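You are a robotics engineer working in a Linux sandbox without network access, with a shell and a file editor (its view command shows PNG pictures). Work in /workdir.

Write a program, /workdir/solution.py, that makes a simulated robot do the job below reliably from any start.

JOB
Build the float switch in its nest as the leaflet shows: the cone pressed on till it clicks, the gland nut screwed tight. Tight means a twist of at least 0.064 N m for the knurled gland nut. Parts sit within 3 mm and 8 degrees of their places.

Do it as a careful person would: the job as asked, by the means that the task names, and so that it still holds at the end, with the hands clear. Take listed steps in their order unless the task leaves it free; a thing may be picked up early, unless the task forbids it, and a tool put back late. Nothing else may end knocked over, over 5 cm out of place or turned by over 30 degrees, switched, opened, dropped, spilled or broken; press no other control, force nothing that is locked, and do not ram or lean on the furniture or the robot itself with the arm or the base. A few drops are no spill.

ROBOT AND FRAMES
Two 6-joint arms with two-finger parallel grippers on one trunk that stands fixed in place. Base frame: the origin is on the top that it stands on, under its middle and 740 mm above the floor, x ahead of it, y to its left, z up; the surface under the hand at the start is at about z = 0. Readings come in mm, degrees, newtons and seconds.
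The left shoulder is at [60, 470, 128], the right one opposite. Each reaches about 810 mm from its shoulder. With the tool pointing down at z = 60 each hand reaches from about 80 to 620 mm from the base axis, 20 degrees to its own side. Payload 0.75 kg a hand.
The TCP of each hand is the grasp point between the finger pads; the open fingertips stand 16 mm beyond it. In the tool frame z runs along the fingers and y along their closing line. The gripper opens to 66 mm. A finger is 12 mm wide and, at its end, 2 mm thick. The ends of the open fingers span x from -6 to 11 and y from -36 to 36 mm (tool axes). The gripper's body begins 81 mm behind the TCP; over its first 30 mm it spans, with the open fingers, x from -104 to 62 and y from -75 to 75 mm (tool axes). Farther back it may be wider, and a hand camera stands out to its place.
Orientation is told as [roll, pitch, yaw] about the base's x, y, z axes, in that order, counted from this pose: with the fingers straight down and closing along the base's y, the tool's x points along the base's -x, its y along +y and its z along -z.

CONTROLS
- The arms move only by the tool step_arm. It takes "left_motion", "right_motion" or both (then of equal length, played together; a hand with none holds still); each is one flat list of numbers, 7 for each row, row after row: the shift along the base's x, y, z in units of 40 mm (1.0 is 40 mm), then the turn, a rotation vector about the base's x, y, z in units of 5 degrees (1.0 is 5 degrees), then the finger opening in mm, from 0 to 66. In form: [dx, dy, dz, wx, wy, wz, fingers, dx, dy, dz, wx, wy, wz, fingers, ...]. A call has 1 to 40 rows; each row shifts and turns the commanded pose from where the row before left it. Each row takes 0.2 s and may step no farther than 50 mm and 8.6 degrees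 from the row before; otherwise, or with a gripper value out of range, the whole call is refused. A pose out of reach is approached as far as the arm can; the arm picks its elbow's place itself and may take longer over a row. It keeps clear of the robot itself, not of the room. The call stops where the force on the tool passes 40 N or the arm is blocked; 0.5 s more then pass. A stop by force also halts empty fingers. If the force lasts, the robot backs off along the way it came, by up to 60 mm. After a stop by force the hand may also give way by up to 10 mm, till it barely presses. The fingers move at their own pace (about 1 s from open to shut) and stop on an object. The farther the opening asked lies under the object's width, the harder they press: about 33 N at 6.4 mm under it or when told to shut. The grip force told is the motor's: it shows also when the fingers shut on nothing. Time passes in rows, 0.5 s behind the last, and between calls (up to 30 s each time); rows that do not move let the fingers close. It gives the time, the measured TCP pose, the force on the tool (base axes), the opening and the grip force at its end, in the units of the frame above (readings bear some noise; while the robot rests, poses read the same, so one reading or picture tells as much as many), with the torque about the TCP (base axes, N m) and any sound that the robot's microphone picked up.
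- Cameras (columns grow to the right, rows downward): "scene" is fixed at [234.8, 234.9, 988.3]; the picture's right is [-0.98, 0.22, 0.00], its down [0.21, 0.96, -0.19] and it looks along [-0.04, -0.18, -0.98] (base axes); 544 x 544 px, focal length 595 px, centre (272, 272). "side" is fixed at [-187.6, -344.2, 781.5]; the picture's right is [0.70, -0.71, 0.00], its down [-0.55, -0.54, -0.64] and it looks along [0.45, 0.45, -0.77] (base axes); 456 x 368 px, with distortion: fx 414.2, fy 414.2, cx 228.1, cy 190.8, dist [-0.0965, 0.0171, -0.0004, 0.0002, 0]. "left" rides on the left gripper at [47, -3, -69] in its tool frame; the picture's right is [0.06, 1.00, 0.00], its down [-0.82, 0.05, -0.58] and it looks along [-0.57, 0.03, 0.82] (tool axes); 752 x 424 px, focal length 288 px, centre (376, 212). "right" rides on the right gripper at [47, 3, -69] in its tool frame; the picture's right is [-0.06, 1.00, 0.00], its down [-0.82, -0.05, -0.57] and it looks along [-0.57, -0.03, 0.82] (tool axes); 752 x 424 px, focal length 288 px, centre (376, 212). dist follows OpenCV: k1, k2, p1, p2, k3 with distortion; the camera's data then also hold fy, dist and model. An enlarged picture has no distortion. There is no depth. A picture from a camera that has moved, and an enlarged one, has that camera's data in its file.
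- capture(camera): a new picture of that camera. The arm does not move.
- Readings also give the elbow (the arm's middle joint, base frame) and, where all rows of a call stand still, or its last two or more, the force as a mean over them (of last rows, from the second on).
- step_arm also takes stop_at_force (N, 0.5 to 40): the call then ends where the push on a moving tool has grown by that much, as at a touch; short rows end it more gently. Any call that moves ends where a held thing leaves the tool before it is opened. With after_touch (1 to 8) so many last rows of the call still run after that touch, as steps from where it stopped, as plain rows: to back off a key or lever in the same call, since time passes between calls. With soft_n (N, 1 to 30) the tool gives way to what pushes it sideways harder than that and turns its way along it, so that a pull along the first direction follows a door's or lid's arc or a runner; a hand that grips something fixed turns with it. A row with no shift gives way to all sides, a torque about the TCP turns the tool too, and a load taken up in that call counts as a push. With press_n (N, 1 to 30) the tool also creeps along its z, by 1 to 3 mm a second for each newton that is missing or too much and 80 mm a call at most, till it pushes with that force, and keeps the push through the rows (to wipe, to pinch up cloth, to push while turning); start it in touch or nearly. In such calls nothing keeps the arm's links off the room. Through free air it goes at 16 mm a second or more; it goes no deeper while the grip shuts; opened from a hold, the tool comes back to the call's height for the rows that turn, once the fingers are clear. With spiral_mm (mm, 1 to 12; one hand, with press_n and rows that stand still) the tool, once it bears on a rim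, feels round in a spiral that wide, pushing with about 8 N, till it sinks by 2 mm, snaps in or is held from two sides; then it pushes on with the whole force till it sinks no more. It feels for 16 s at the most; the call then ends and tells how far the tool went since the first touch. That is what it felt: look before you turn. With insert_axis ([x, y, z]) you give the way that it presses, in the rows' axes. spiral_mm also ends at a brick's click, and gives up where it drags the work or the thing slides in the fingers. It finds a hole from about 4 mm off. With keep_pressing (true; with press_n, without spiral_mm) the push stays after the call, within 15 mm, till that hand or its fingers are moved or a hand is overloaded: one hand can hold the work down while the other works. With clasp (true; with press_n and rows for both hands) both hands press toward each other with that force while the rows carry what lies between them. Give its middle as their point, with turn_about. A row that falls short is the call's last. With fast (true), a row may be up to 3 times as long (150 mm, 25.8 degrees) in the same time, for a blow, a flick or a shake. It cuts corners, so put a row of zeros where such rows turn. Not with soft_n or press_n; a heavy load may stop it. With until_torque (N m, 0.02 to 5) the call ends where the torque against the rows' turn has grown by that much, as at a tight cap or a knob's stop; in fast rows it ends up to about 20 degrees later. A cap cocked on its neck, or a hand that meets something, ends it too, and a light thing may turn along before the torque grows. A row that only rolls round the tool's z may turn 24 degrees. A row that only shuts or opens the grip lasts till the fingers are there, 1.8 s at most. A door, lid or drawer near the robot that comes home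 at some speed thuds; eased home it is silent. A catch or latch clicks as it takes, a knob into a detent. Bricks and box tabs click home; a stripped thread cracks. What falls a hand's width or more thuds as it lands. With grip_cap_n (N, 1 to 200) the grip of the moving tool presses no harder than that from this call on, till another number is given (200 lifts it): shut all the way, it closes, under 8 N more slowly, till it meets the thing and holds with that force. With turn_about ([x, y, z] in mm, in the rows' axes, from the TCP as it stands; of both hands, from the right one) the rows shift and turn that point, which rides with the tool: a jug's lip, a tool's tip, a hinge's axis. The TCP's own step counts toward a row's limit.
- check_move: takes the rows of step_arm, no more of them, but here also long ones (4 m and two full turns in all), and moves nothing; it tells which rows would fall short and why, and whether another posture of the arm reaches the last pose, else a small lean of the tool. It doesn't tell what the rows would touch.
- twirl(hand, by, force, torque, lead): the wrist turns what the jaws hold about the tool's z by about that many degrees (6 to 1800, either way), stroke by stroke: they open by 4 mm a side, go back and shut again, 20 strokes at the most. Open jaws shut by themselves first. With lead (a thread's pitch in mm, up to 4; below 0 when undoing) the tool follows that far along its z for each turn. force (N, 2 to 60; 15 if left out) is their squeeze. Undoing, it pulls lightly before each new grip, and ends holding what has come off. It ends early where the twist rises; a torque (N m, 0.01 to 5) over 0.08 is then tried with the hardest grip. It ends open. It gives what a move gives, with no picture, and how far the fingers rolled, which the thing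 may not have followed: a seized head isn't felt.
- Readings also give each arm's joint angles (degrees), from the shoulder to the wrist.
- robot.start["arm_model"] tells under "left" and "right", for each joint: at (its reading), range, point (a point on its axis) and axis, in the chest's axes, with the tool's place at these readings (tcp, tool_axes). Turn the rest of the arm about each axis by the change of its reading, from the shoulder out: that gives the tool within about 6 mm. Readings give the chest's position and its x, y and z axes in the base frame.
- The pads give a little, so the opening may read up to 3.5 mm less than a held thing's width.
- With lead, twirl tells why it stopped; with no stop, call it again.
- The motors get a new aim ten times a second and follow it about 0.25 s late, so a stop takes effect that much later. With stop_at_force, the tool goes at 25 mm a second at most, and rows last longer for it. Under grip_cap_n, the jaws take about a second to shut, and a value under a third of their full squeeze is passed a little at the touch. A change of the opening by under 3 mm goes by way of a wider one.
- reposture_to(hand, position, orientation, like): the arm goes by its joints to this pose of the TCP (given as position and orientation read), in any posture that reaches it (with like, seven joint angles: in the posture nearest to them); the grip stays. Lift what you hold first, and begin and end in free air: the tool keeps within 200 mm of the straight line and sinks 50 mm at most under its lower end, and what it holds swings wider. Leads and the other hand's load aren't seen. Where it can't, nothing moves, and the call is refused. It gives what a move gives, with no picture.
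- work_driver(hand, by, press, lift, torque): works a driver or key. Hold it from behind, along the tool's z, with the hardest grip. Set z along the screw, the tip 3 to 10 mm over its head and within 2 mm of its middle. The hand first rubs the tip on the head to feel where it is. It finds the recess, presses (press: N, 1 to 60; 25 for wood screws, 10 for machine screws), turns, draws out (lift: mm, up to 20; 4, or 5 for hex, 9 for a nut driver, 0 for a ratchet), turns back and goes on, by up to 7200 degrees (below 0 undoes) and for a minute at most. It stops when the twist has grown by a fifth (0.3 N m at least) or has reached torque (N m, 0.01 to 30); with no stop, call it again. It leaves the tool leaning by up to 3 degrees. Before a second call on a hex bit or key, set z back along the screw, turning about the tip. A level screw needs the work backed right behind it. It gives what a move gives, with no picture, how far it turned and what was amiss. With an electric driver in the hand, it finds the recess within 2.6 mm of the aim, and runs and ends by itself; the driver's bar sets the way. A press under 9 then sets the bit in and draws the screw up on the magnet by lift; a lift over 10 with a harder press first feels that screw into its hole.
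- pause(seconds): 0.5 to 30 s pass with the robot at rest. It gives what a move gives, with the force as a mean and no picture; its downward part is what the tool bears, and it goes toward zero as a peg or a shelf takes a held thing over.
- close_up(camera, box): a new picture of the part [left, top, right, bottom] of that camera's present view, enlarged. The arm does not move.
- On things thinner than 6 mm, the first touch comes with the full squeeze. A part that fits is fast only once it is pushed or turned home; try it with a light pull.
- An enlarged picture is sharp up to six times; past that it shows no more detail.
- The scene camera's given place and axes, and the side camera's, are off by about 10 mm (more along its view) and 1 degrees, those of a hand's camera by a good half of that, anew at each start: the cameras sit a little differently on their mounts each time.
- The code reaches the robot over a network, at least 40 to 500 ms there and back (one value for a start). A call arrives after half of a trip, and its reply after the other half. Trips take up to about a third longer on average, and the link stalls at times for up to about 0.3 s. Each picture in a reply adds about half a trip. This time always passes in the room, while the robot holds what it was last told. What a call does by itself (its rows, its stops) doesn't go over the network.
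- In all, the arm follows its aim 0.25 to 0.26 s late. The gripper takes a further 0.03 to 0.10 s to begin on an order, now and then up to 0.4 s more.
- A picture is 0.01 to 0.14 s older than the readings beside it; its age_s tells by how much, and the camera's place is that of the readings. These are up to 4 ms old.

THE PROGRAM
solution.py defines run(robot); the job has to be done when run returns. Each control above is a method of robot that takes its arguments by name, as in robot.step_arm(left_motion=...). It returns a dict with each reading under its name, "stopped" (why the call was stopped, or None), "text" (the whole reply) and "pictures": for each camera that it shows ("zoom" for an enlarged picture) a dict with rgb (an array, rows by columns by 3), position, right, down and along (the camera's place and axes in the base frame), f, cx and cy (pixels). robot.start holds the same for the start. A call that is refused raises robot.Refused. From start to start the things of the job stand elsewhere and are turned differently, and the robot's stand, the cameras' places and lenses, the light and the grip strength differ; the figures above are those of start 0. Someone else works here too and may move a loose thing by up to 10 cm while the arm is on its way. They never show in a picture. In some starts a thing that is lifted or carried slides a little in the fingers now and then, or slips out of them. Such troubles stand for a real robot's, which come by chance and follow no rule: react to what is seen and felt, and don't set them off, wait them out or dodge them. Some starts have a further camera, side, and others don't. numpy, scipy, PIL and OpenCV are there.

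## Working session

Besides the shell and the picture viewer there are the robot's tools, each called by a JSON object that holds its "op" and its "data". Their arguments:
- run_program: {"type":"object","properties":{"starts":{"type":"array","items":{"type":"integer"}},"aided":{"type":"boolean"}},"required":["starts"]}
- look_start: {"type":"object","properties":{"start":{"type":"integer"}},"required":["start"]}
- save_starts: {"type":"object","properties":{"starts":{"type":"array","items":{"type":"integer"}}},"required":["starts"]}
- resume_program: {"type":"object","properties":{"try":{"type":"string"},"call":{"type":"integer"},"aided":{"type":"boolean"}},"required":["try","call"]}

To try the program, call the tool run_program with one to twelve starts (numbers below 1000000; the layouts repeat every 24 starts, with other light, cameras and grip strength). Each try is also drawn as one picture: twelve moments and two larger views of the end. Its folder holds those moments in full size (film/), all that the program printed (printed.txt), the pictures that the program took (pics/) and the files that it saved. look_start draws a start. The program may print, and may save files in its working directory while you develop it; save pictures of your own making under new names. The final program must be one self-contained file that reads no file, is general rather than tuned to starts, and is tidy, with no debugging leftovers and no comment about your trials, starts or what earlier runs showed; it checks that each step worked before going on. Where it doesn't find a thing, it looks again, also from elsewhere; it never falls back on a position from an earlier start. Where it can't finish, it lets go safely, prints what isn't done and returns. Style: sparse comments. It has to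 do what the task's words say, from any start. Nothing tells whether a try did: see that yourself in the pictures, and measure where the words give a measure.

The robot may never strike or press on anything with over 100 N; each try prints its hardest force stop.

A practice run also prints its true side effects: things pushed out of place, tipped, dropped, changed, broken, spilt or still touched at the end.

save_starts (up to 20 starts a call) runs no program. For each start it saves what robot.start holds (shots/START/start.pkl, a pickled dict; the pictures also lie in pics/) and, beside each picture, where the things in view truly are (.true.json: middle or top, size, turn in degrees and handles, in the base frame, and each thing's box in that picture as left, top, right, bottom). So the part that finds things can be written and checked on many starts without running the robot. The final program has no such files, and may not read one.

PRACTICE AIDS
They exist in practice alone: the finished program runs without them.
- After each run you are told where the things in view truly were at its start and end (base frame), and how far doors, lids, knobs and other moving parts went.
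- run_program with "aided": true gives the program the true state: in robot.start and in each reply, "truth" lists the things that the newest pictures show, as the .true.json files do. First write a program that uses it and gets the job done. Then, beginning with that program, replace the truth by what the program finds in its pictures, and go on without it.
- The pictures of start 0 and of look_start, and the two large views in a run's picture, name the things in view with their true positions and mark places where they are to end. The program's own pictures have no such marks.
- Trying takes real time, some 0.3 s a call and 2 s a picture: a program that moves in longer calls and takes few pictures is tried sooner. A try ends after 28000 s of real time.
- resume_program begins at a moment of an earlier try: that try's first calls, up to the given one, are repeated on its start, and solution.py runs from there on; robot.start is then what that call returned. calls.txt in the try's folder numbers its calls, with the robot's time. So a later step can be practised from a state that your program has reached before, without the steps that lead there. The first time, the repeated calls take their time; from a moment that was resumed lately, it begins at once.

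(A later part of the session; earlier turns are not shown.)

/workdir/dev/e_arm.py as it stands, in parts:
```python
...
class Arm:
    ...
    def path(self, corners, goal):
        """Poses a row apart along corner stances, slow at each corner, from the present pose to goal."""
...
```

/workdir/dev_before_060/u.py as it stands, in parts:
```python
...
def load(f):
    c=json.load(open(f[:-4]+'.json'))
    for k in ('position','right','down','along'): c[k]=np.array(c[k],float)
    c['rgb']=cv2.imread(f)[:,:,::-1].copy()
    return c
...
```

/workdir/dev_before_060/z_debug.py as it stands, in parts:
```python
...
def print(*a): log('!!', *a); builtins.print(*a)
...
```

{"op": "run_program", "data": {"starts": [422,423,424,425,426,427,428,429,430,431,432,433]}}

```text
start 422: the program ran to its end; ended at 569 s after 335 calls; force stops 0; side effects: none; picture: runs/060_start422/film.png
truly, at the start (base frame, mm): float cup middle [285.0, 260.0, 25.0], turned 25.0 degrees; ball guide middle [179.0, 295.0, 25.0], turned -131.0 degrees; steel ball middle [232.0, 315.0, 10.0], turned -70.0 degrees; microswitch carrier middle [432.0, 295.0, 13.0], turned 115.0 degrees; float gasket middle [231.0, 66.0, 4.0], turned -146.0 degrees; float cone middle [129.0, -77.0, 30.0], turned 17.0 degrees; knurled gland nut middle [50.0, 114.0, 11.0], turned -27.0 degrees; ball rest middle [332.0, 403.0, 6.0], turned -135.0 degrees
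truly, at the end (base frame, mm): float cup middle [199.0, 198.0, 33.0], turned -9.0 degrees; ball guide middle [199.0, 199.0, 36.0], turned 175.0 degrees; steel ball middle [198.0, 199.0, 21.0], turned -105.0 degrees; microswitch carrier middle [199.0, 198.0, 66.0], turned 44.0 degrees; float gasket middle [199.0, 199.0, 46.0], turned -161.0 degrees; float cone middle [199.0, 198.0, 80.0], turned 21.0 degrees; knurled gland nut middle [199.0, 198.0, 111.0], turned -14.0 degrees; ball rest middle [332.0, 403.0, 6.0], turned -135.0 degrees
Mishap: the guide isn't where it was. Trying again.
Mishap: the ball guide had fallen over. Trying again.

start 423: the program ran to its end; ended at 615 s after 344 calls; force stops 0; side effects: none; picture: runs/060_start423/film.png
truly, at the start (base frame, mm): float cup middle [85.0, -72.0, 25.0], turned 126.0 degrees; ball guide middle [-29.0, -82.0, 25.0], turned -73.0 degrees; steel ball middle [133.0, -219.0, 10.0], turned 127.0 degrees; microswitch carrier middle [233.0, 54.0, 13.0], turned 109.0 degrees; float gasket middle [362.0, 219.0, 4.0], turned 34.0 degrees; float cone middle [227.0, 221.0, 30.0], turned -110.0 degrees; knurled gland nut middle [178.0, 112.0, 11.0], turned -160.0 degrees; ball rest middle [21.0, -191.0, 6.0], turned 45.0 degrees; leaflet middle [-72.0, 202.0, 133.0], turned 49.0 degrees
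truly, at the end (base frame, mm): float cup middle [156.0, 14.0, 33.0], turned 96.0 degrees; ball guide middle [156.0, 14.0, 36.0], turned -101.0 degrees; steel ball middle [156.0, 13.0, 21.0], turned 119.0 degrees; microswitch carrier middle [156.0, 14.0, 66.0], turned 41.0 degrees; float gasket middle [156.0, 14.0, 46.0], turned 68.0 degrees; float cone middle [156.0, 14.0, 80.0], turned -170.0 degrees; knurled gland nut middle [156.0, 14.0, 111.0], turned 172.0 degrees; leaflet middle [-72.0, 202.0, 133.0], turned 49.0 degrees
Mishap: the cone isn't where it was. Trying again.

start 424: the program ran to its end; ended at 686 s after 357 calls; force stops 0; side effects: none; picture: runs/060_start424/film.png
truly, at the start (base frame, mm): float cup middle [155.0, -76.0, 25.0], turned -41.0 degrees; ball guide middle [-36.0, -226.0, 25.0], turned 136.0 degrees; steel ball middle [40.0, -91.0, 10.0], turned -3.0 degrees; microswitch carrier middle [183.0, -301.0, 13.0], turned -25.0 degrees; float gasket middle [74.0, 219.0, 4.0], turned 102.0 degrees; float cone middle [135.0, 309.0, 30.0], turned 11.0 degrees; knurled gland nut middle [20.0, 141.0, 11.0], turned 65.0 degrees; ball rest middle [150.0, -220.0, 6.0], turned 90.0 degrees
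truly, at the end (base frame, mm): float cup middle [99.0, 20.0, 33.0], turned -12.0 degrees; ball guide middle [99.0, 21.0, 36.0], turned 70.0 degrees; steel ball middle [99.0, 21.0, 21.0], turned 142.0 degrees; microswitch carrier middle [99.0, 21.0, 66.0], turned -92.0 degrees; float gasket middle [99.0, 21.0, 46.0], turned 105.0 degrees; float cone middle [99.0, 20.0, 80.0], turned -24.0 degrees; knurled gland nut middle [99.0, 20.0, 111.0], turned 59.0 degrees; ball rest middle [150.0, -220.0, 6.0], turned 90.0 degrees

start 425: the program ran to its end; ended at 726 s after 430 calls; force stops 0; side effects: none; picture: runs/060_start425/film.png
truly, at the start (base frame, mm): float cup middle [69.0, -173.0, 25.0], turned -7.0 degrees; ball guide middle [-72.0, -262.0, 25.0], turned 162.0 degrees; steel ball middle [170.0, -220.0, 10.0], turned 122.0 degrees; microswitch carrier middle [53.0, -293.0, 13.0], turned 158.0 degrees; float gasket middle [198.0, 250.0, 4.0], turned 50.0 degrees; float cone middle [15.0, 198.0, 30.0], turned 57.0 degrees; knurled gland nut middle [172.0, 143.0, 11.0], turned -127.0 degrees; ball rest middle [150.0, -320.0, 6.0], turned 90.0 degrees
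truly, at the end (base frame, mm): float cup middle [99.0, -80.0, 33.0], turned -154.0 degrees; ball guide middle [99.0, -80.0, 36.0], turned 106.0 degrees; steel ball middle [98.0, -80.0, 21.0], turned 33.0 degrees; microswitch carrier middle [98.0, -80.0, 66.0], turned 86.0 degrees; float gasket middle [99.0, -80.0, 46.0], turned 141.0 degrees; float cone middle [99.0, -80.0, 80.0], turned 65.0 degrees; knurled gland nut middle [99.0, -80.0, 111.0], turned -164.0 degrees; ball rest middle [150.0, -320.0, 6.0], turned 90.0 degrees
Mishap: the cup isn't where it was. Trying again.

start 426: the program ran to its end; ended at 516 s after 336 calls; force stops 0; side effects: none; picture: runs/060_start426/film.png
truly, at the start (base frame, mm): float cup middle [244.0, -20.0, 25.0], turned -177.0 degrees; ball guide middle [96.0, -155.0, 25.0], turned -39.0 degrees; steel ball middle [334.0, -233.0, 10.0], turned -161.0 degrees; microswitch carrier middle [175.0, -115.0, 13.0], turned -137.0 degrees; float gasket middle [92.0, 92.0, 4.0], turned 58.0 degrees; float cone middle [66.0, 285.0, 30.0], turned -119.0 degrees; knurled gland nut middle [235.0, 176.0, 11.0], turned -27.0 degrees; ball rest middle [150.0, -270.0, 6.0], turned 90.0 degrees
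truly, at the end (base frame, mm): float cup middle [100.0, -31.0, 33.0], turned 172.0 degrees; ball guide middle [100.0, -30.0, 36.0], turned -108.0 degrees; steel ball middle [100.0, -31.0, 21.0], turned -152.0 degrees; microswitch carrier middle [100.0, -30.0, 66.0], turned -96.0 degrees; float gasket middle [100.0, -30.0, 46.0], turned -20.0 degrees; float cone middle [100.0, -31.0, 80.0], turned -138.0 degrees; knurled gland nut middle [100.0, -31.0, 111.0], turned -75.0 degrees; ball rest middle [150.0, -270.0, 6.0], turned 90.0 degrees

start 427: the program ran to its end; ended at 593 s after 339 calls; force stops 0; side effects: none; picture: runs/060_start427/film.png
truly, at the start (base frame, mm): float cup middle [153.0, 262.0, 25.0], turned 130.0 degrees; ball guide middle [377.0, 226.0, 25.0], turned 151.0 degrees; steel ball middle [259.0, 285.0, 10.0], turned 78.0 degrees; microswitch carrier middle [195.0, 408.0, 13.0], turned -179.0 degrees; float gasket middle [74.0, 185.0, 4.0], turned 58.0 degrees; float cone middle [-24.0, 121.0, 30.0], turned -90.0 degrees; knurled gland nut middle [53.0, 84.0, 11.0], turned -19.0 degrees; ball rest middle [332.0, 403.0, 6.0], turned -135.0 degrees
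truly, at the end (base frame, mm): float cup middle [198.0, 198.0, 33.0], turned 118.0 degrees; ball guide middle [198.0, 198.0, 36.0], turned 107.0 degrees; steel ball middle [198.0, 198.0, 21.0], turned 46.0 degrees; microswitch carrier middle [198.0, 198.0, 66.0], turned 45.0 degrees; float gasket middle [198.0, 198.0, 46.0], turned 67.0 degrees; float cone middle [198.0, 198.0, 80.0], turned -65.0 degrees; knurled gland nut middle [198.0, 198.0, 111.0], turned -4.0 degrees; ball rest middle [332.0, 403.0, 6.0], turned -135.0 degrees

start 428: the program ran to its end; ended at 556 s after 355 calls; force stops 0; side effects: none; picture: runs/060_start428/film.png
truly, at the start (base frame, mm): float cup middle [400.0, 392.0, 25.0], turned -139.0 degrees; ball guide middle [208.0, 226.0, 25.0], turned -116.0 degrees; steel ball middle [384.0, 135.0, 10.0], turned 48.0 degrees; microswitch carrier middle [380.0, 200.0, 13.0], turned 28.0 degrees; float gasket middle [58.0, 108.0, 4.0], turned -97.0 degrees; float cone middle [-107.0, -45.0, 30.0], turned 77.0 degrees; knurled gland nut middle [126.0, 34.0, 11.0], turned -170.0 degrees; ball rest middle [332.0, 332.0, 6.0], turned -135.0 degrees; leaflet middle [293.0, -134.0, 133.0], turned -143.0 degrees
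truly, at the end (base frame, mm): float cup middle [198.0, 127.0, 33.0], turned 149.0 degrees; ball guide middle [197.0, 128.0, 36.0], turned -137.0 degrees; microswitch carrier middle [197.0, 127.0, 66.0], turned -130.0 degrees; float gasket middle [197.0, 127.0, 46.0], turned -87.0 degrees; float cone middle [198.0, 127.0, 80.0], turned 115.0 degrees; knurled gland nut middle [198.0, 127.0, 111.0], turned -173.0 degrees; ball rest middle [332.0, 332.0, 6.0], turned -135.0 degrees; leaflet middle [293.0, -134.0, 133.0], turned -143.0 degrees

start 429: the program ran to its end; ended at 564 s after 367 calls; force stops 0; side effects: none; picture: runs/060_start429/film.png
truly, at the start (base frame, mm): float cup middle [91.0, -166.0, 25.0], turned 92.0 degrees; ball guide middle [-34.0, -211.0, 25.0], turned 118.0 degrees; steel ball middle [22.0, -219.0, 10.0], turned -19.0 degrees; microswitch carrier middle [233.0, -183.0, 13.0], turned 164.0 degrees; float gasket middle [215.0, 35.0, 4.0], turned -77.0 degrees; float cone middle [20.0, 190.0, 30.0], turned -136.0 degrees; knurled gland nut middle [155.0, 125.0, 11.0], turned 105.0 degrees; ball rest middle [150.0, -270.0, 6.0], turned 90.0 degrees
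truly, at the end (base frame, mm): float cup middle [100.0, -30.0, 33.0], turned 29.0 degrees; ball guide middle [99.0, -30.0, 36.0], turned 95.0 degrees; steel ball middle [100.0, -30.0, 21.0], turned -74.0 degrees; microswitch carrier middle [100.0, -30.0, 66.0], turned 91.0 degrees; float gasket middle [99.0, -30.0, 46.0], turned -79.0 degrees; float cone middle [100.0, -30.0, 80.0], turned -161.0 degrees; knurled gland nut middle [100.0, -30.0, 111.0], turned 59.0 degrees; ball rest middle [150.0, -270.0, 6.0], turned 90.0 degrees

start 430: the program ran to its end; ended at 671 s after 361 calls; force stops 0; side effects: none; picture: runs/060_start430/film.png
truly, at the start (base frame, mm): float cup middle [6.0, -110.0, 25.0], turned -127.0 degrees; ball guide middle [-67.0, -146.0, 25.0], turned -96.0 degrees; steel ball middle [14.0, -201.0, 10.0], turned 5.0 degrees; microswitch carrier middle [-174.0, -160.0, 13.0], turned 14.0 degrees; float gasket middle [318.0, -38.0, 4.0], turned 56.0 degrees; float cone middle [419.0, 65.0, 30.0], turned 79.0 degrees; knurled gland nut middle [172.0, 222.0, 11.0], turned -7.0 degrees
truly, at the end (base frame, mm): float cup middle [85.0, -57.0, 33.0], turned -164.0 degrees; ball guide middle [85.0, -56.0, 36.0], turned 27.0 degrees; steel ball middle [85.0, -56.0, 21.0], turned -141.0 degrees; microswitch carrier middle [85.0, -56.0, 66.0], turned 42.0 degrees; float gasket middle [85.0, -56.0, 46.0], turned 56.0 degrees; float cone middle [85.0, -57.0, 80.0], turned -19.0 degrees; knurled gland nut middle [85.0, -57.0, 111.0], turned -44.0 degrees

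start 431: the program ran to its end; ended at 489 s after 319 calls; force stops 0; side effects: none; picture: runs/060_start431/film.png
truly, at the start (base frame, mm): float cup middle [110.0, -56.0, 25.0], turned 130.0 degrees; ball guide middle [161.0, 285.0, 25.0], turned -83.0 degrees; steel ball middle [192.0, -115.0, 10.0], turned -170.0 degrees; microswitch carrier middle [281.0, 21.0, 13.0], turned 50.0 degrees; float gasket middle [118.0, 161.0, 4.0], turned 167.0 degrees; float cone middle [264.0, 357.0, 30.0], turned 177.0 degrees; knurled gland nut middle [218.0, 149.0, 11.0], turned 64.0 degrees; ball rest middle [200.0, -170.0, 6.0], turned 90.0 degrees
truly, at the end (base frame, mm): float cup middle [150.0, 69.0, 33.0], turned 118.0 degrees; ball guide middle [150.0, 70.0, 36.0], turned -121.0 degrees; steel ball middle [150.0, 70.0, 21.0], turned 171.0 degrees; microswitch carrier middle [151.0, 70.0, 66.0], turned 84.0 degrees; float gasket middle [150.0, 70.0, 46.0], turned 152.0 degrees; float cone middle [150.0, 69.0, 80.0], turned 107.0 degrees; knurled gland nut middle [150.0, 69.0, 111.0], turned 38.0 degrees; ball rest middle [200.0, -170.0, 6.0], turned 90.0 degrees

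start 432: the program ran to its end; ended at 686 s after 414 calls; force stops 0; side effects: none; picture: runs/060_start432/film.png
truly, at the start (base frame, mm): float cup middle [230.0, -70.0, 25.0], turned -125.0 degrees; ball guide middle [137.0, 66.0, 25.0], turned 42.0 degrees; steel ball middle [304.0, -17.0, 10.0], turned 100.0 degrees; microswitch carrier middle [237.0, -256.0, 13.0], turned -131.0 degrees; float gasket middle [90.0, 181.0, 4.0], turned -6.0 degrees; float cone middle [-107.0, 162.0, 30.0], turned 99.0 degrees; knurled gland nut middle [98.0, -134.0, 11.0], turned -139.0 degrees; ball rest middle [332.0, -191.0, 6.0], turned 135.0 degrees; leaflet middle [-70.0, -174.0, 133.0], turned 134.0 degrees
truly, at the end (base frame, mm): float cup middle [127.0, -57.0, 33.0], turned -134.0 degrees; ball guide middle [127.0, -57.0, 36.0], turned 27.0 degrees; steel ball middle [127.0, -57.0, 21.0], turned 142.0 degrees; microswitch carrier middle [127.0, -57.0, 66.0], turned -47.0 degrees; float gasket middle [127.0, -57.0, 46.0], turned -23.0 degrees; float cone middle [127.0, -57.0, 80.0], turned 111.0 degrees; knurled gland nut middle [127.0, -57.0, 111.0], turned -106.0 degrees; ball rest middle [332.0, -191.0, 6.0], turned 135.0 degrees

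start 433: the program ran to its end; ended at 664 s after 386 calls; force stops 0; side effects: none; picture: runs/060_start433/film.png
truly, at the start (base frame, mm): float cup middle [312.0, -120.0, 25.0], turned -115.0 degrees; ball guide middle [218.0, -295.0, 25.0], turned -90.0 degrees; steel ball middle [87.0, -127.0, 10.0], turned -94.0 degrees; microswitch carrier middle [39.0, -233.0, 13.0], turned 100.0 degrees; float gasket middle [124.0, 298.0, 4.0], turned 115.0 degrees; float cone middle [166.0, 113.0, 30.0], turned -84.0 degrees; knurled gland nut middle [100.0, 93.0, 11.0], turned -48.0 degrees; ball rest middle [150.0, -270.0, 6.0], turned 90.0 degrees
truly, at the end (base frame, mm): float cup middle [100.0, -30.0, 33.0], turned -134.0 degrees; ball guide middle [99.0, -30.0, 36.0], turned -174.0 degrees; steel ball middle [99.0, -30.0, 21.0], turned -160.0 degrees; microswitch carrier middle [99.0, -30.0, 66.0], turned -92.0 degrees; float gasket middle [99.0, -30.0, 46.0], turned 92.0 degrees; float cone middle [100.0, -30.0, 80.0], turned -105.0 degrees; knurled gland nut middle [100.0, -30.0, 111.0], turned -90.0 degrees; ball rest middle [150.0, -270.0, 6.0], turned 90.0 degrees
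Mishap: the guide isn't where it was. Trying again.
```

```bash
cd /workdir; ls runs/060_start422; sed -n 1,110p runs/060_start422/calls.txt | cut -c1-110 | awk 'NR>28' | head -70; ls runs/060_start422/pics | grep png | head -70 | tr '\n' ' '
```

```text
calls.txt
film
film.png
pics
printed.txt
solution.py
29 41.6 s capture
30 42.4 s capture
31 50.8 s step_arm
32 51.0 s capture
33 51.7 s close_up
34 59.5 s step_arm
35 59.7 s capture
36 60.4 s close_up
37 69.9 s step_arm
38 75.6 s step_arm
39 75.7 s close_up
40 77.4 s step_arm
41 78.4 s step_arm
42 78.5 s close_up
43 79.8 s step_arm
44 80.8 s step_arm
45 82.3 s step_arm
46 83.4 s step_arm
47 85.1 s step_arm
48 86.7 s step_arm
49 90.5 s step_arm
50 90.7 s close_up
51 92.0 s step_arm
52 93.3 s step_arm
53 94.3 s step_arm
54 95.4 s step_arm
55 95.5 s close_up
56 96.8 s step_arm
57 98.3 s step_arm
58 100.1 s step_arm
59 100.3 s capture
60 103.2 s step_arm
61 105.3 s step_arm
62 106.9 s step_arm
63 107.1 s close_up
64 110.7 s step_arm
65 110.8 s close_up
66 112.6 s step_arm
67 115.2 s step_arm
68 119.7 s step_arm
69 119.8 s capture
70 120.2 s close_up
71 125.8 s step_arm
72 126.0 s close_up
73 127.5 s step_arm
74 127.7 s close_up
75 128.8 s step_arm
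76 129.9 s step_arm
77 131.3 s step_arm
78 132.4 s step_arm
79 133.8 s step_arm
80 135.9 s step_arm
81 136.0 s capture
82 144.9 s step_arm
83 145.0 s capture
84 146.4 s step_arm
85 147.5 s step_arm
86 149.1 s step_arm
87 150.3 s step_arm
88 152.4 s step_arm
89 153.7 s step_arm
90 156.3 s step_arm
91 160.6 s step_arm
92 160.7 s capture
93 161.0 s close_up
94 165.3 s step_arm
95 165.4 s close_up
96 167.0 s step_arm
97 167.2 s close_up
98 168.4 s step_arm
000_left.png 000_right.png 000_scene.png 000_side.png 001_zoom.png 004_scene.png 005_zoom.png 006_zoom.png 007_zoom.png 008_zoom.png 009_zoom.png 010_zoom.png 011_zoom.png 012_zoom.png 013_zoom.png 014_zoom.png 015_zoom.png 016_zoom.png 017_zoom.png 020_left.png 021_zoom.png 024_left.png 025_zoom.png 028_left.png 029_zoom.png 034_right.png 035_right.png 038_right.png 039_zoom.png 042_right.png 043_zoom.png 048_zoom.png 051_zoom.png 061_zoom.png 067_zoom.png 072_left.png 077_zoom.png 079_zoom.png 085_scene.png 086_zoom.png 088_zoom.png 091_zoom.png 099_left.png 102_left.png 112_scene.png 113_zoom.png 115_zoom.png 117_zoom.png 125_zoom.png 130_zoom.png 138_zoom.png 142_zoom.png 145_zoom.png 148_zoom.png 157_zoom.png 160_zoom.png 169_zoom.png 172_zoom.png 175_zoom.png 184_zoom.png 187_zoom.png 201_zoom.png 205_zoom.png 209_zoom.png 211_zoom.png 218_zoom.png 223_zoom.png 228_left.png 232_zoom.png 236_zoom.png 
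```

View /workdir/runs/060_start422/film.png

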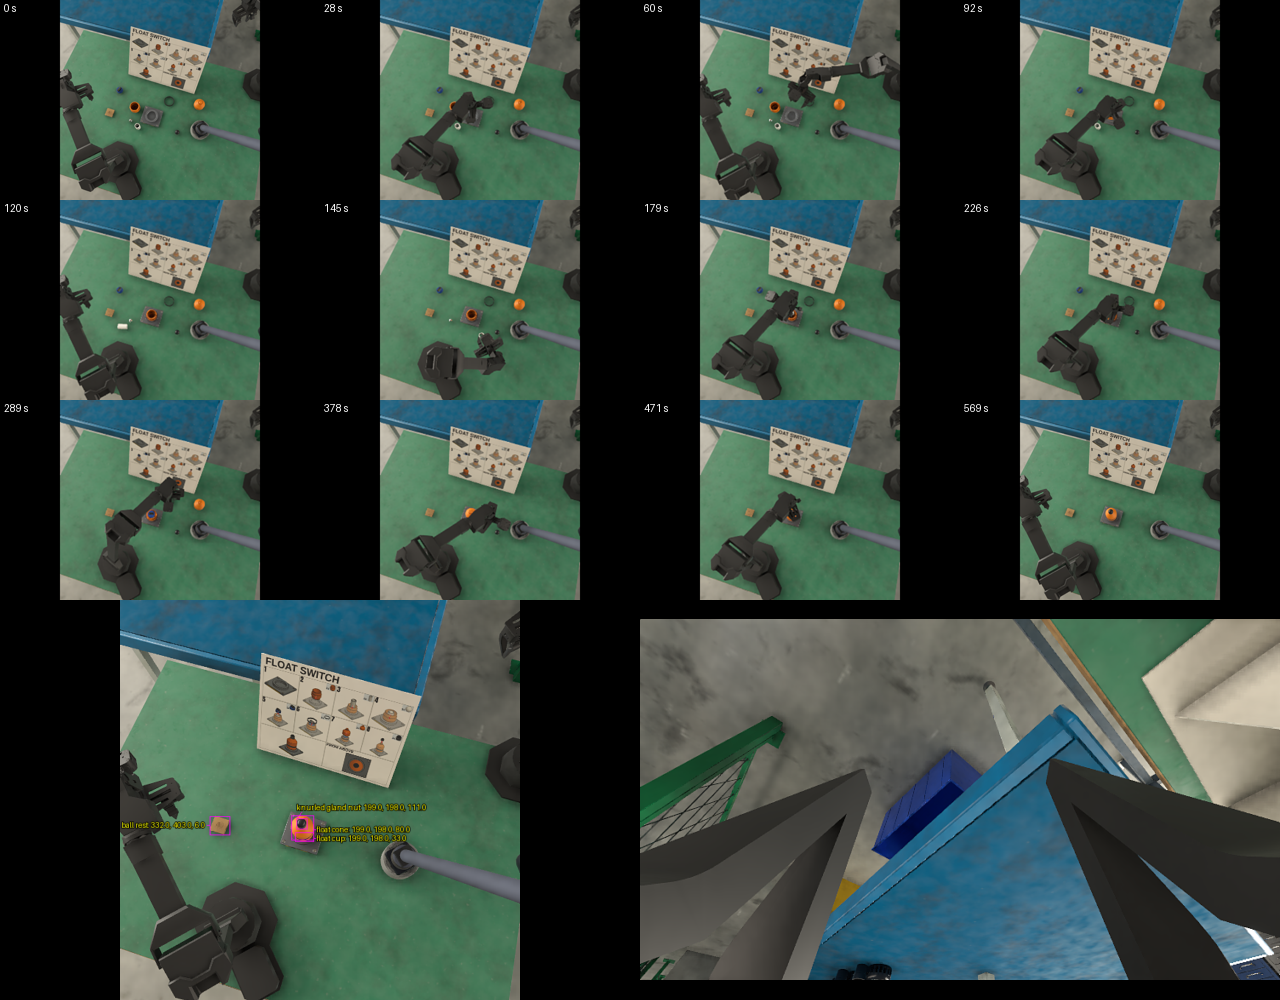

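```bash
cd /workdir; python3 - <<'EOF'
import cv2, numpy as np
ims=[]
for n in ('061_zoom','067_zoom','072_left','077_zoom','079_zoom','086_zoom'):
    im=cv2.imread(f'runs/060_start422/pics/{n}.png'); im=cv2.resize(im,(560,316)); cv2.putText(im,n,(5,20),0,.7,(0,255,255),2); ims.append(im)
cv2.imwrite('pics/a.png',np.vstack([np.hstack(ims[i:i+2]) for i in (0,2,4)]))
EOF
```

```text
(no output)
```

View /workdir/pics/a.png

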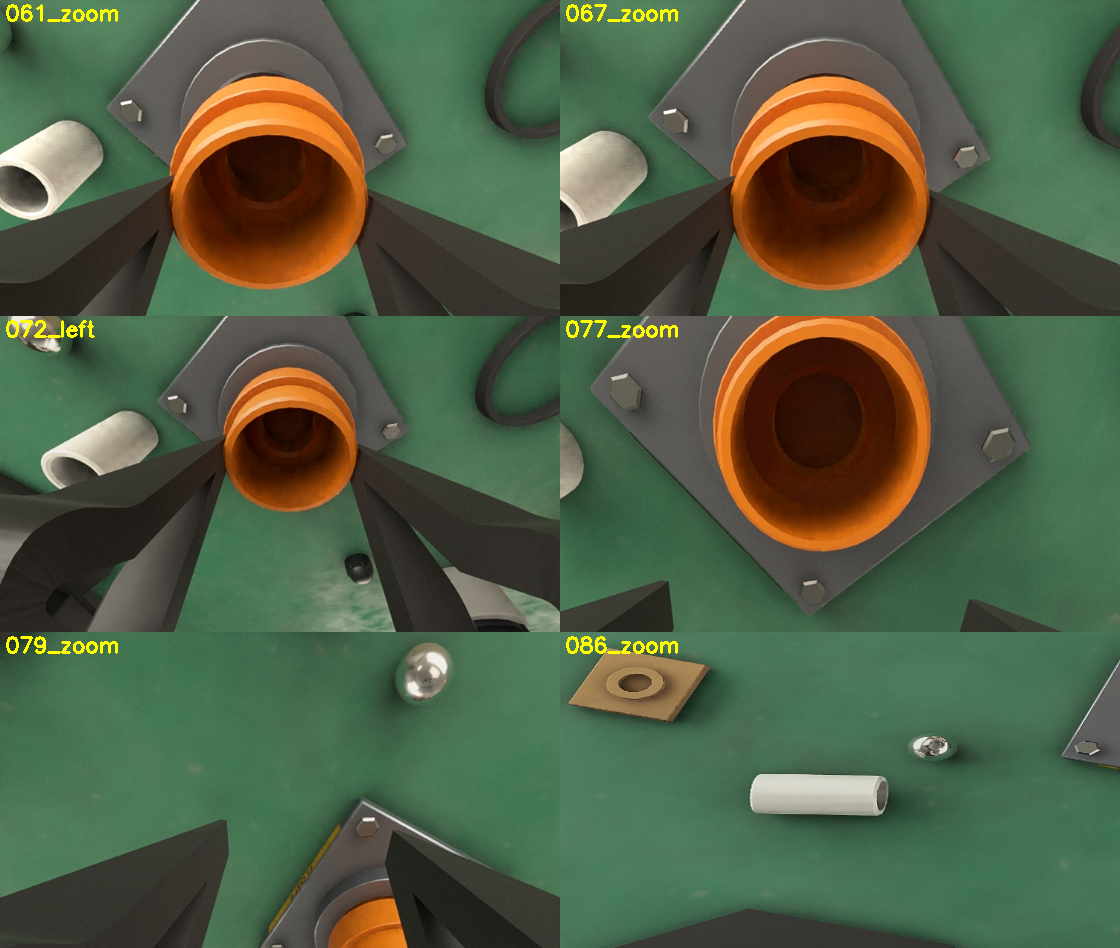

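```bash
cd /workdir; python3 - <<'EOF'
import json, cv2, numpy as np, glob, os
for n in ('077_zoom','079_zoom'):
    j=json.load(open(f'runs/060_start422/pics/{n}.json')); print(n, j['position'], j['along'])
fs=sorted(glob.glob('runs/060_start428/pics/*.png')); print(len(fs))
fs=[f for f in fs if 95<int(os.path.basename(f)[:3])<215]
ims=[]
for f in fs[:24]:
    im=cv2.resize(cv2.imread(f),(280,158)); cv2.putText(im,os.path.basename(f)[:3],(5,20),0,.6,(0,255,255),2); ims.append(im)
while len(ims)%4: ims.append(ims[0]*0)
cv2.imwrite('pics/a.png',np.vstack([np.hstack(ims[i:i+4]) for i in range(0,len(ims),4)]))
EOF
```

```text
077_zoom [222.7, 204.2, 187.8] [-0.5602, -0.0222, -0.828]
079_zoom [193.5, 342.1, 165.8] [-0.1363, -0.5322, -0.8356]
81
```

View /workdir/pics/a.png

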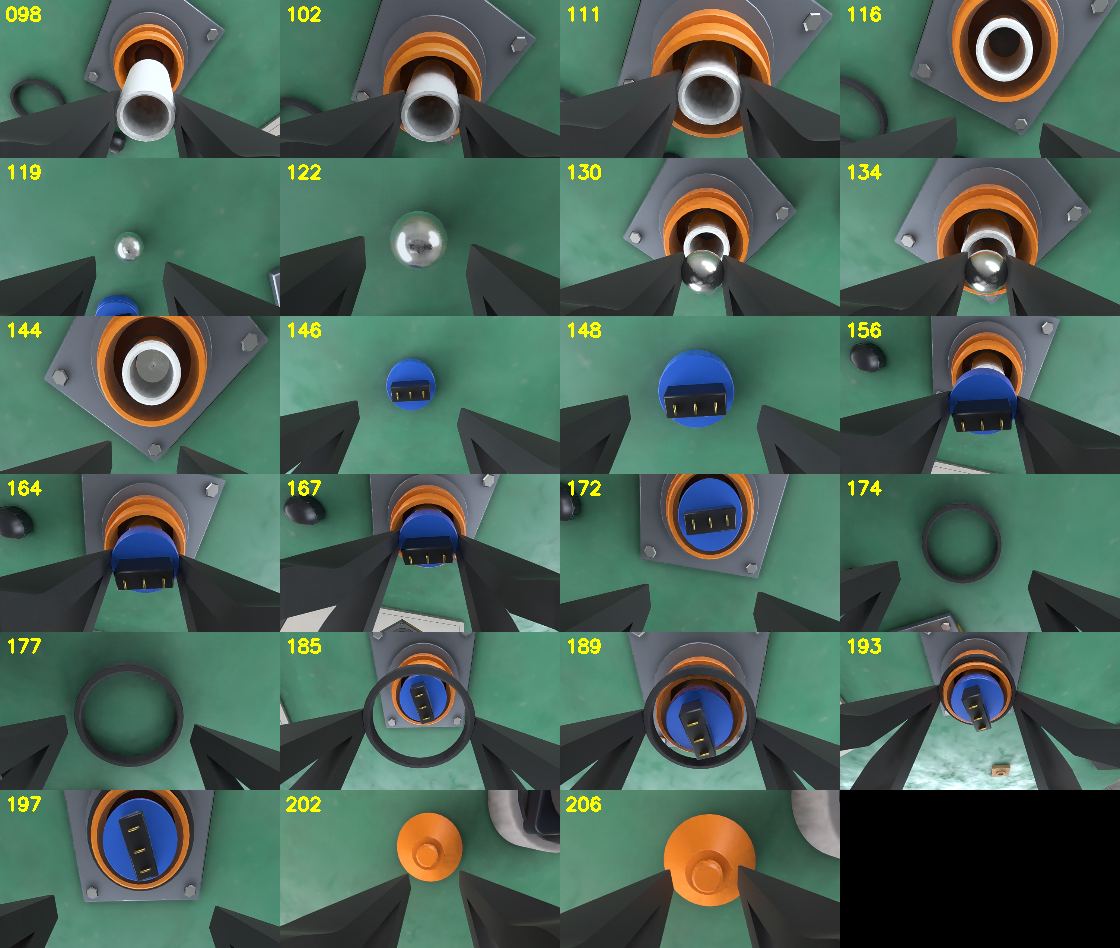

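{"op": "run_program", "data": {"starts": [434,435,436,437,438,439,440,441,442,443,444,445]}}

```text
start 434: the program ran to its end; ended at 549 s after 379 calls; force stops 0; side effects: none; picture: runs/061_start434/film.png
truly, at the start (base frame, mm): float cup middle [253.0, 269.0, 25.0], turned 128.0 degrees; ball guide middle [229.0, 423.0, 25.0], turned -123.0 degrees; steel ball middle [212.0, 292.0, 10.0], turned -10.0 degrees; microswitch carrier middle [273.0, 378.0, 13.0], turned -13.0 degrees; float gasket middle [130.0, 229.0, 4.0], turned 150.0 degrees; float cone middle [6.0, 195.0, 30.0], turned -67.0 degrees; knurled gland nut middle [103.0, 4.0, 11.0], turned -49.0 degrees; ball rest middle [332.0, 332.0, 6.0], turned -135.0 degrees; leaflet middle [362.0, -52.0, 133.0], turned -149.0 degrees
truly, at the end (base frame, mm): float cup middle [197.0, 127.0, 33.0], turned 95.0 degrees; ball guide middle [197.0, 127.0, 36.0], turned 173.0 degrees; steel ball middle [197.0, 127.0, 21.0], turned -38.0 degrees; microswitch carrier middle [197.0, 127.0, 66.0], turned -133.0 degrees; float gasket middle [197.0, 128.0, 46.0], turned 146.0 degrees; float cone middle [197.0, 127.0, 80.0], turned -51.0 degrees; knurled gland nut middle [197.0, 127.0, 111.0], turned -30.0 degrees; ball rest middle [332.0, 332.0, 6.0], turned -135.0 degrees
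Mishap: the float cup has slipped out of the fingers. Trying again.
Mishap: the nut isn't where it was. Trying again.

start 435: the program ran to its end; ended at 760 s after 369 calls; force stops 0; side effects: none; picture: runs/061_start435/film.png
truly, at the start (base frame, mm): float cup middle [302.0, -41.0, 25.0], turned -41.0 degrees; ball guide middle [52.0, 68.0, 25.0], turned -141.0 degrees; steel ball middle [192.0, -138.0, 10.0], turned 13.0 degrees; microswitch carrier middle [77.0, -122.0, 13.0], turned 26.0 degrees; float gasket middle [218.0, 134.0, 4.0], turned 45.0 degrees; float cone middle [411.0, 210.0, 30.0], turned -15.0 degrees; knurled gland nut middle [134.0, -75.0, 11.0], turned 2.0 degrees; ball rest middle [21.0, -191.0, 6.0], turned 45.0 degrees; leaflet middle [-87.0, 202.0, 133.0], turned 48.0 degrees
truly, at the end (base frame, mm): float cup middle [156.0, 14.0, 33.0], turned -44.0 degrees; ball guide middle [156.0, 14.0, 36.0], turned -155.0 degrees; steel ball middle [156.0, 14.0, 21.0], turned 11.0 degrees; microswitch carrier middle [156.0, 14.0, 66.0], turned -146.0 degrees; float gasket middle [156.0, 14.0, 46.0], turned 10.0 degrees; float cone middle [156.0, 14.0, 80.0], turned -62.0 degrees; knurled gland nut middle [156.0, 14.0, 111.0], turned -10.0 degrees
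Mishap: the gasket isn't where it was. Trying again.

start 436: the program ran to its end; ended at 722 s after 420 calls; force stops 0; side effects: none; picture: runs/061_start436/film.png
truly, at the start (base frame, mm): float cup middle [147.0, -329.0, 25.0], turned -4.0 degrees; ball guide middle [-40.0, 188.0, 25.0], turned 178.0 degrees; steel ball middle [89.0, 22.0, 18.0], turned 57.0 degrees; microswitch carrier middle [60.0, -242.0, 13.0], turned 101.0 degrees; float gasket middle [256.0, 31.0, 4.0], turned -117.0 degrees; float cone middle [226.0, -90.0, 30.0], turned 5.0 degrees; knurled gland nut middle [137.0, 278.0, 11.0], turned -170.0 degrees; ball rest middle [150.0, -220.0, 6.0], turned 90.0 degrees
truly, at the end (base frame, mm): float cup middle [100.0, 19.0, 33.0], turned 8.0 degrees; ball guide middle [100.0, 20.0, 36.0], turned 152.0 degrees; steel ball middle [100.0, 19.0, 21.0], turned -59.0 degrees; microswitch carrier middle [99.0, 19.0, 66.0], turned 86.0 degrees; float gasket middle [100.0, 20.0, 46.0], turned -113.0 degrees; float cone middle [100.0, 19.0, 80.0], turned 9.0 degrees; knurled gland nut middle [100.0, 19.0, 111.0], turned 179.0 degrees; ball rest middle [150.0, -220.0, 6.0], turned 90.0 degrees
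Mishap: the nut isn't where it was. Trying again.

start 437: the program ran to its end; ended at 634 s after 411 calls; force stops 0; side effects: none; picture: runs/061_start437/film.png
truly, at the start (base frame, mm): float cup middle [201.0, -73.0, 25.0], turned -37.0 degrees; ball guide middle [-119.0, -83.0, 25.0], turned 15.0 degrees; steel ball middle [47.0, -72.0, 10.0], turned 108.0 degrees; microswitch carrier middle [-28.0, -125.0, 13.0], turned -73.0 degrees; float gasket middle [359.0, 223.0, 4.0], turned 76.0 degrees; float cone middle [333.0, 82.0, 30.0], turned 162.0 degrees; knurled gland nut middle [227.0, 241.0, 11.0], turned 103.0 degrees; ball rest middle [21.0, -191.0, 6.0], turned 45.0 degrees; leaflet middle [-68.0, 210.0, 133.0], turned 41.0 degrees
truly, at the end (base frame, mm): float cup middle [155.0, 14.0, 33.0], turned 134.0 degrees; ball guide middle [155.0, 14.0, 36.0], turned 158.0 degrees; float gasket middle [155.0, 14.0, 46.0], turned -60.0 degrees; float cone middle [155.0, 14.0, 80.0], turned -15.0 degrees; knurled gland nut middle [155.0, 14.0, 111.0], turned -94.0 degrees
Mishap: the left arm was stopped on its way. Trying again.
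The cone has slipped out of the fingers.

start 438: the program ran to its end; ended at 676 s after 376 calls; force stops 0; side effects: none; picture: runs/061_start438/film.png
truly, at the start (base frame, mm): float cup middle [258.0, -129.0, 25.0], turned 62.0 degrees; ball guide middle [196.0, -186.0, 25.0], turned 8.0 degrees; steel ball middle [195.0, -28.0, 10.0], turned 12.0 degrees; microswitch carrier middle [6.0, -149.0, 13.0], turned 30.0 degrees; float gasket middle [84.0, 62.0, 4.0], turned 150.0 degrees; float cone middle [387.0, -60.0, 30.0], turned -106.0 degrees; knurled gland nut middle [151.0, 211.0, 11.0], turned 57.0 degrees
truly, at the end (base frame, mm): float cup middle [85.0, -56.0, 33.0], turned 22.0 degrees; ball guide middle [85.0, -56.0, 36.0], turned -81.0 degrees; steel ball middle [85.0, -56.0, 21.0], turned -89.0 degrees; microswitch carrier middle [85.0, -56.0, 66.0], turned -135.0 degrees; float gasket middle [85.0, -56.0, 46.0], turned 69.0 degrees; float cone middle [85.0, -56.0, 80.0], turned -128.0 degrees; knurled gland nut middle [85.0, -56.0, 111.0], turned 25.0 degrees

start 439: the program ran to its end; ended at 688 s after 423 calls; force stops 0; side effects: none; picture: runs/061_start439/film.png
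truly, at the start (base frame, mm): float cup middle [308.0, -248.0, 25.0], turned -166.0 degrees; ball guide middle [137.0, 45.0, 25.0], turned -167.0 degrees; steel ball middle [215.0, -286.0, 10.0], turned -104.0 degrees; microswitch carrier middle [-16.0, -316.0, 13.0], turned 111.0 degrees; float gasket middle [251.0, -1.0, 4.0], turned -81.0 degrees; float cone middle [76.0, -166.0, 30.0], turned -118.0 degrees; knurled gland nut middle [71.0, 42.0, 11.0], turned 81.0 degrees; ball rest middle [150.0, -320.0, 6.0], turned 90.0 degrees
truly, at the end (base frame, mm): float cup middle [100.0, -80.0, 33.0], turned -105.0 degrees; ball guide middle [99.0, -80.0, 36.0], turned -177.0 degrees; steel ball middle [99.0, -80.0, 21.0], turned -145.0 degrees; microswitch carrier middle [99.0, -80.0, 66.0], turned -97.0 degrees; float gasket middle [99.0, -80.0, 46.0], turned -35.0 degrees; float cone middle [100.0, -80.0, 80.0], turned -141.0 degrees; knurled gland nut middle [100.0, -80.0, 111.0], turned 48.0 degrees; ball rest middle [150.0, -320.0, 6.0], turned 90.0 degrees

start 440: the program ran to its end; ended at 647 s after 466 calls; force stops 2, the hardest at 42 N; side effects: none; picture: runs/061_start440/film.png
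truly, at the start (base frame, mm): float cup middle [156.0, -287.0, 25.0], turned -9.0 degrees; ball guide middle [243.0, -235.0, 25.0], turned -70.0 degrees; steel ball middle [281.0, -134.0, 10.0], turned 22.0 degrees; microswitch carrier middle [198.0, -101.0, 13.0], turned -120.0 degrees; float gasket middle [57.0, -117.0, 4.0], turned 49.0 degrees; float cone middle [-112.0, 163.0, 30.0], turned 129.0 degrees; knurled gland nut middle [76.0, 149.0, 11.0], turned -173.0 degrees; ball rest middle [332.0, -191.0, 6.0], turned 135.0 degrees
truly, at the end (base frame, mm): float cup middle [127.0, -56.0, 33.0], turned -2.0 degrees; ball guide middle [127.0, -56.0, 36.0], turned -60.0 degrees; steel ball middle [127.0, -56.0, 21.0], turned -10.0 degrees; microswitch carrier middle [127.0, -56.0, 66.0], turned 130.0 degrees; float gasket middle [127.0, -56.0, 46.0], turned 61.0 degrees; float cone middle [127.0, -56.0, 80.0], turned 134.0 degrees; knurled gland nut middle [127.0, -56.0, 111.0], turned 153.0 degrees; ball rest middle [332.0, -191.0, 6.0], turned 135.0 degrees

start 441: the program ran to its end; ended at 492 s after 314 calls; force stops 0; side effects: none; picture: runs/061_start441/film.png
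truly, at the start (base frame, mm): float cup middle [425.0, 256.0, 25.0], turned -106.0 degrees; ball guide middle [321.0, 489.0, 25.0], turned 107.0 degrees; steel ball middle [327.0, 255.0, 10.0], turned -113.0 degrees; microswitch carrier middle [395.0, 376.0, 13.0], turned 23.0 degrees; float gasket middle [107.0, 163.0, 4.0], turned -144.0 degrees; float cone middle [265.0, 72.0, 30.0], turned 59.0 degrees; knurled gland nut middle [26.0, 132.0, 11.0], turned 52.0 degrees; ball rest middle [332.0, 403.0, 6.0], turned -135.0 degrees
truly, at the end (base frame, mm): float cup middle [197.0, 198.0, 33.0], turned -146.0 degrees; ball guide middle [197.0, 198.0, 36.0], turned 19.0 degrees; steel ball middle [196.0, 198.0, 21.0], turned -153.0 degrees; microswitch carrier middle [197.0, 198.0, 66.0], turned 40.0 degrees; float gasket middle [197.0, 198.0, 46.0], turned -142.0 degrees; float cone middle [197.0, 198.0, 80.0], turned 38.0 degrees; knurled gland nut middle [197.0, 198.0, 111.0], turned 61.0 degrees; ball rest middle [332.0, 403.0, 6.0], turned -135.0 degrees
Mishap: the cup isn't where it was. Trying again.

start 442: the program ran to its end; ended at 709 s after 386 calls; force stops 0; side effects: none; picture: runs/061_start442/film.png
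truly, at the start (base frame, mm): float cup middle [12.0, -160.0, 25.0], turned -142.0 degrees; ball guide middle [194.0, -401.0, 25.0], turned -54.0 degrees; steel ball middle [84.0, -207.0, 10.0], turned 125.0 degrees; microswitch carrier middle [34.0, -289.0, 13.0], turned -126.0 degrees; float gasket middle [57.0, 117.0, 4.0], turned 155.0 degrees; float cone middle [153.0, 113.0, 30.0], turned -13.0 degrees; knurled gland nut middle [112.0, 11.0, 11.0], turned -38.0 degrees; ball rest middle [150.0, -320.0, 6.0], turned 90.0 degrees
truly, at the end (base frame, mm): float cup middle [100.0, -81.0, 33.0], turned 161.0 degrees; ball guide middle [100.0, -81.0, 36.0], turned -20.0 degrees; steel ball middle [100.0, -81.0, 21.0], turned 40.0 degrees; microswitch carrier middle [100.0, -80.0, 66.0], turned 87.0 degrees; float gasket middle [100.0, -81.0, 46.0], turned 151.0 degrees; float cone middle [100.0, -81.0, 80.0], turned -19.0 degrees; knurled gland nut middle [100.0, -81.0, 111.0], turned -55.0 degrees; ball rest middle [150.0, -320.0, 6.0], turned 90.0 degrees

start 443: the program ran to its end; ended at 679 s after 412 calls; force stops 0; side effects: none; picture: runs/061_start443/film.png
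truly, at the start (base frame, mm): float cup middle [348.0, 21.0, 25.0], turned 24.0 degrees; ball guide middle [169.0, -9.0, 25.0], turned -45.0 degrees; steel ball middle [88.0, -29.0, 10.0], turned -59.0 degrees; microswitch carrier middle [2.0, -116.0, 13.0], turned 162.0 degrees; float gasket middle [496.0, 106.0, 4.0], turned 88.0 degrees; float cone middle [355.0, 176.0, 30.0], turned 42.0 degrees; knurled gland nut middle [509.0, 265.0, 11.0], turned 173.0 degrees; leaflet middle [191.0, 276.0, 133.0], turned 39.0 degrees; ball rest middle [92.0, -120.0, 6.0], turned 45.0 degrees
truly, at the end (base frame, mm): float cup middle [226.0, 85.0, 33.0], turned 66.0 degrees; ball guide middle [226.0, 85.0, 36.0], turned 5.0 degrees; steel ball middle [225.0, 85.0, 21.0], turned -48.0 degrees; microswitch carrier middle [226.0, 85.0, 66.0], turned -130.0 degrees; float gasket middle [226.0, 85.0, 46.0], turned 10.0 degrees; float cone middle [226.0, 85.0, 80.0], turned 15.0 degrees; knurled gland nut middle [226.0, 85.0, 111.0], turned 122.0 degrees; leaflet middle [191.0, 276.0, 133.0], turned 39.0 degrees
Mishap: the guide isn't where it was. Trying again.
Mishap: the ball guide had fallen over. Trying again.

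start 444: the program ran to its end; ended at 714 s after 487 calls; force stops 0; side effects: none; picture: runs/061_start444/film.png
truly, at the start (base frame, mm): float cup middle [53.0, -165.0, 25.0], turned -144.0 degrees; ball guide middle [63.0, 57.0, 25.0], turned -113.0 degrees; steel ball middle [160.0, -239.0, 10.0], turned 26.0 degrees; microswitch carrier middle [-21.0, -325.0, 13.0], turned -40.0 degrees; float gasket middle [173.0, 99.0, 4.0], turned 70.0 degrees; float cone middle [-10.0, 151.0, 30.0], turned 155.0 degrees; knurled gland nut middle [208.0, -110.0, 11.0], turned -25.0 degrees; ball rest middle [150.0, -320.0, 6.0], turned 90.0 degrees
truly, at the end (base frame, mm): float cup middle [100.0, -81.0, 33.0], turned -34.0 degrees; ball guide middle [100.0, -81.0, 36.0], turned 42.0 degrees; steel ball middle [100.0, -81.0, 21.0], turned 106.0 degrees; microswitch carrier middle [100.0, -80.0, 66.0], turned 76.0 degrees; float gasket middle [100.0, -81.0, 46.0], turned -112.0 degrees; float cone middle [100.0, -81.0, 80.0], turned -33.0 degrees; knurled gland nut middle [100.0, -81.0, 111.0], turned 148.0 degrees; ball rest middle [150.0, -320.0, 6.0], turned 90.0 degrees

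start 445: the program ran to its end; ended at 651 s after 401 calls; force stops 0; side effects: none; picture: runs/061_start445/film.png
truly, at the start (base frame, mm): float cup middle [228.0, 56.0, 25.0], turned -34.0 degrees; ball guide middle [94.0, 92.0, 25.0], turned 62.0 degrees; steel ball middle [70.0, -183.0, 10.0], turned 79.0 degrees; microswitch carrier middle [85.0, -120.0, 13.0], turned 50.0 degrees; float gasket middle [326.0, 75.0, 4.0], turned -122.0 degrees; float cone middle [266.0, 302.0, 30.0], turned -87.0 degrees; knurled gland nut middle [123.0, 143.0, 11.0], turned 178.0 degrees; ball rest middle [150.0, -220.0, 6.0], turned 90.0 degrees
truly, at the end (base frame, mm): float cup middle [100.0, 20.0, 33.0], turned -90.0 degrees; ball guide middle [100.0, 20.0, 36.0], turned 120.0 degrees; steel ball middle [101.0, 20.0, 21.0], turned -99.0 degrees; microswitch carrier middle [100.0, 20.0, 66.0], turned -91.0 degrees; float gasket middle [101.0, 20.0, 46.0], turned -155.0 degrees; float cone middle [100.0, 20.0, 80.0], turned -142.0 degrees; knurled gland nut middle [100.0, 20.0, 111.0], turned 154.0 degrees; ball rest middle [150.0, -220.0, 6.0], turned 90.0 degrees
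Mishap: the carrier isn't where it was. Trying again.
```

```bash
cd /workdir; cat > dev/ps.py <<'EOF'
import sys, cv2, numpy as np, glob, os
run, a, b = sys.argv[1], int(sys.argv[2]), int(sys.argv[3]); cols=int(sys.argv[4]) if len(sys.argv)>4 else 5; w=int(sys.argv[5]) if len(sys.argv)>5 else 240
fs=[f for f in sorted(glob.glob(f'/workdir/runs/{run}/pics/*.png')) if a<=int(os.path.basename(f).split('_')[0])<=b]
ims=[]
for f in fs:
    im=cv2.resize(cv2.imread(f),(w,w*9//16),interpolation=cv2.INTER_AREA); cv2.putText(im,os.path.basename(f)[:3],(5,18),0,.55,(0,255,255),2); ims.append(im)
while len(ims)%cols: ims.append(ims[0]*0)
cv2.imwrite('/workdir/pics/a.png',np.vstack([np.hstack(ims[i:i+cols]) for i in range(0,len(ims),cols)])); print(len(fs))
EOF
python3 dev/ps.py 061_start437 135 345 6 200
```

```text
37
```

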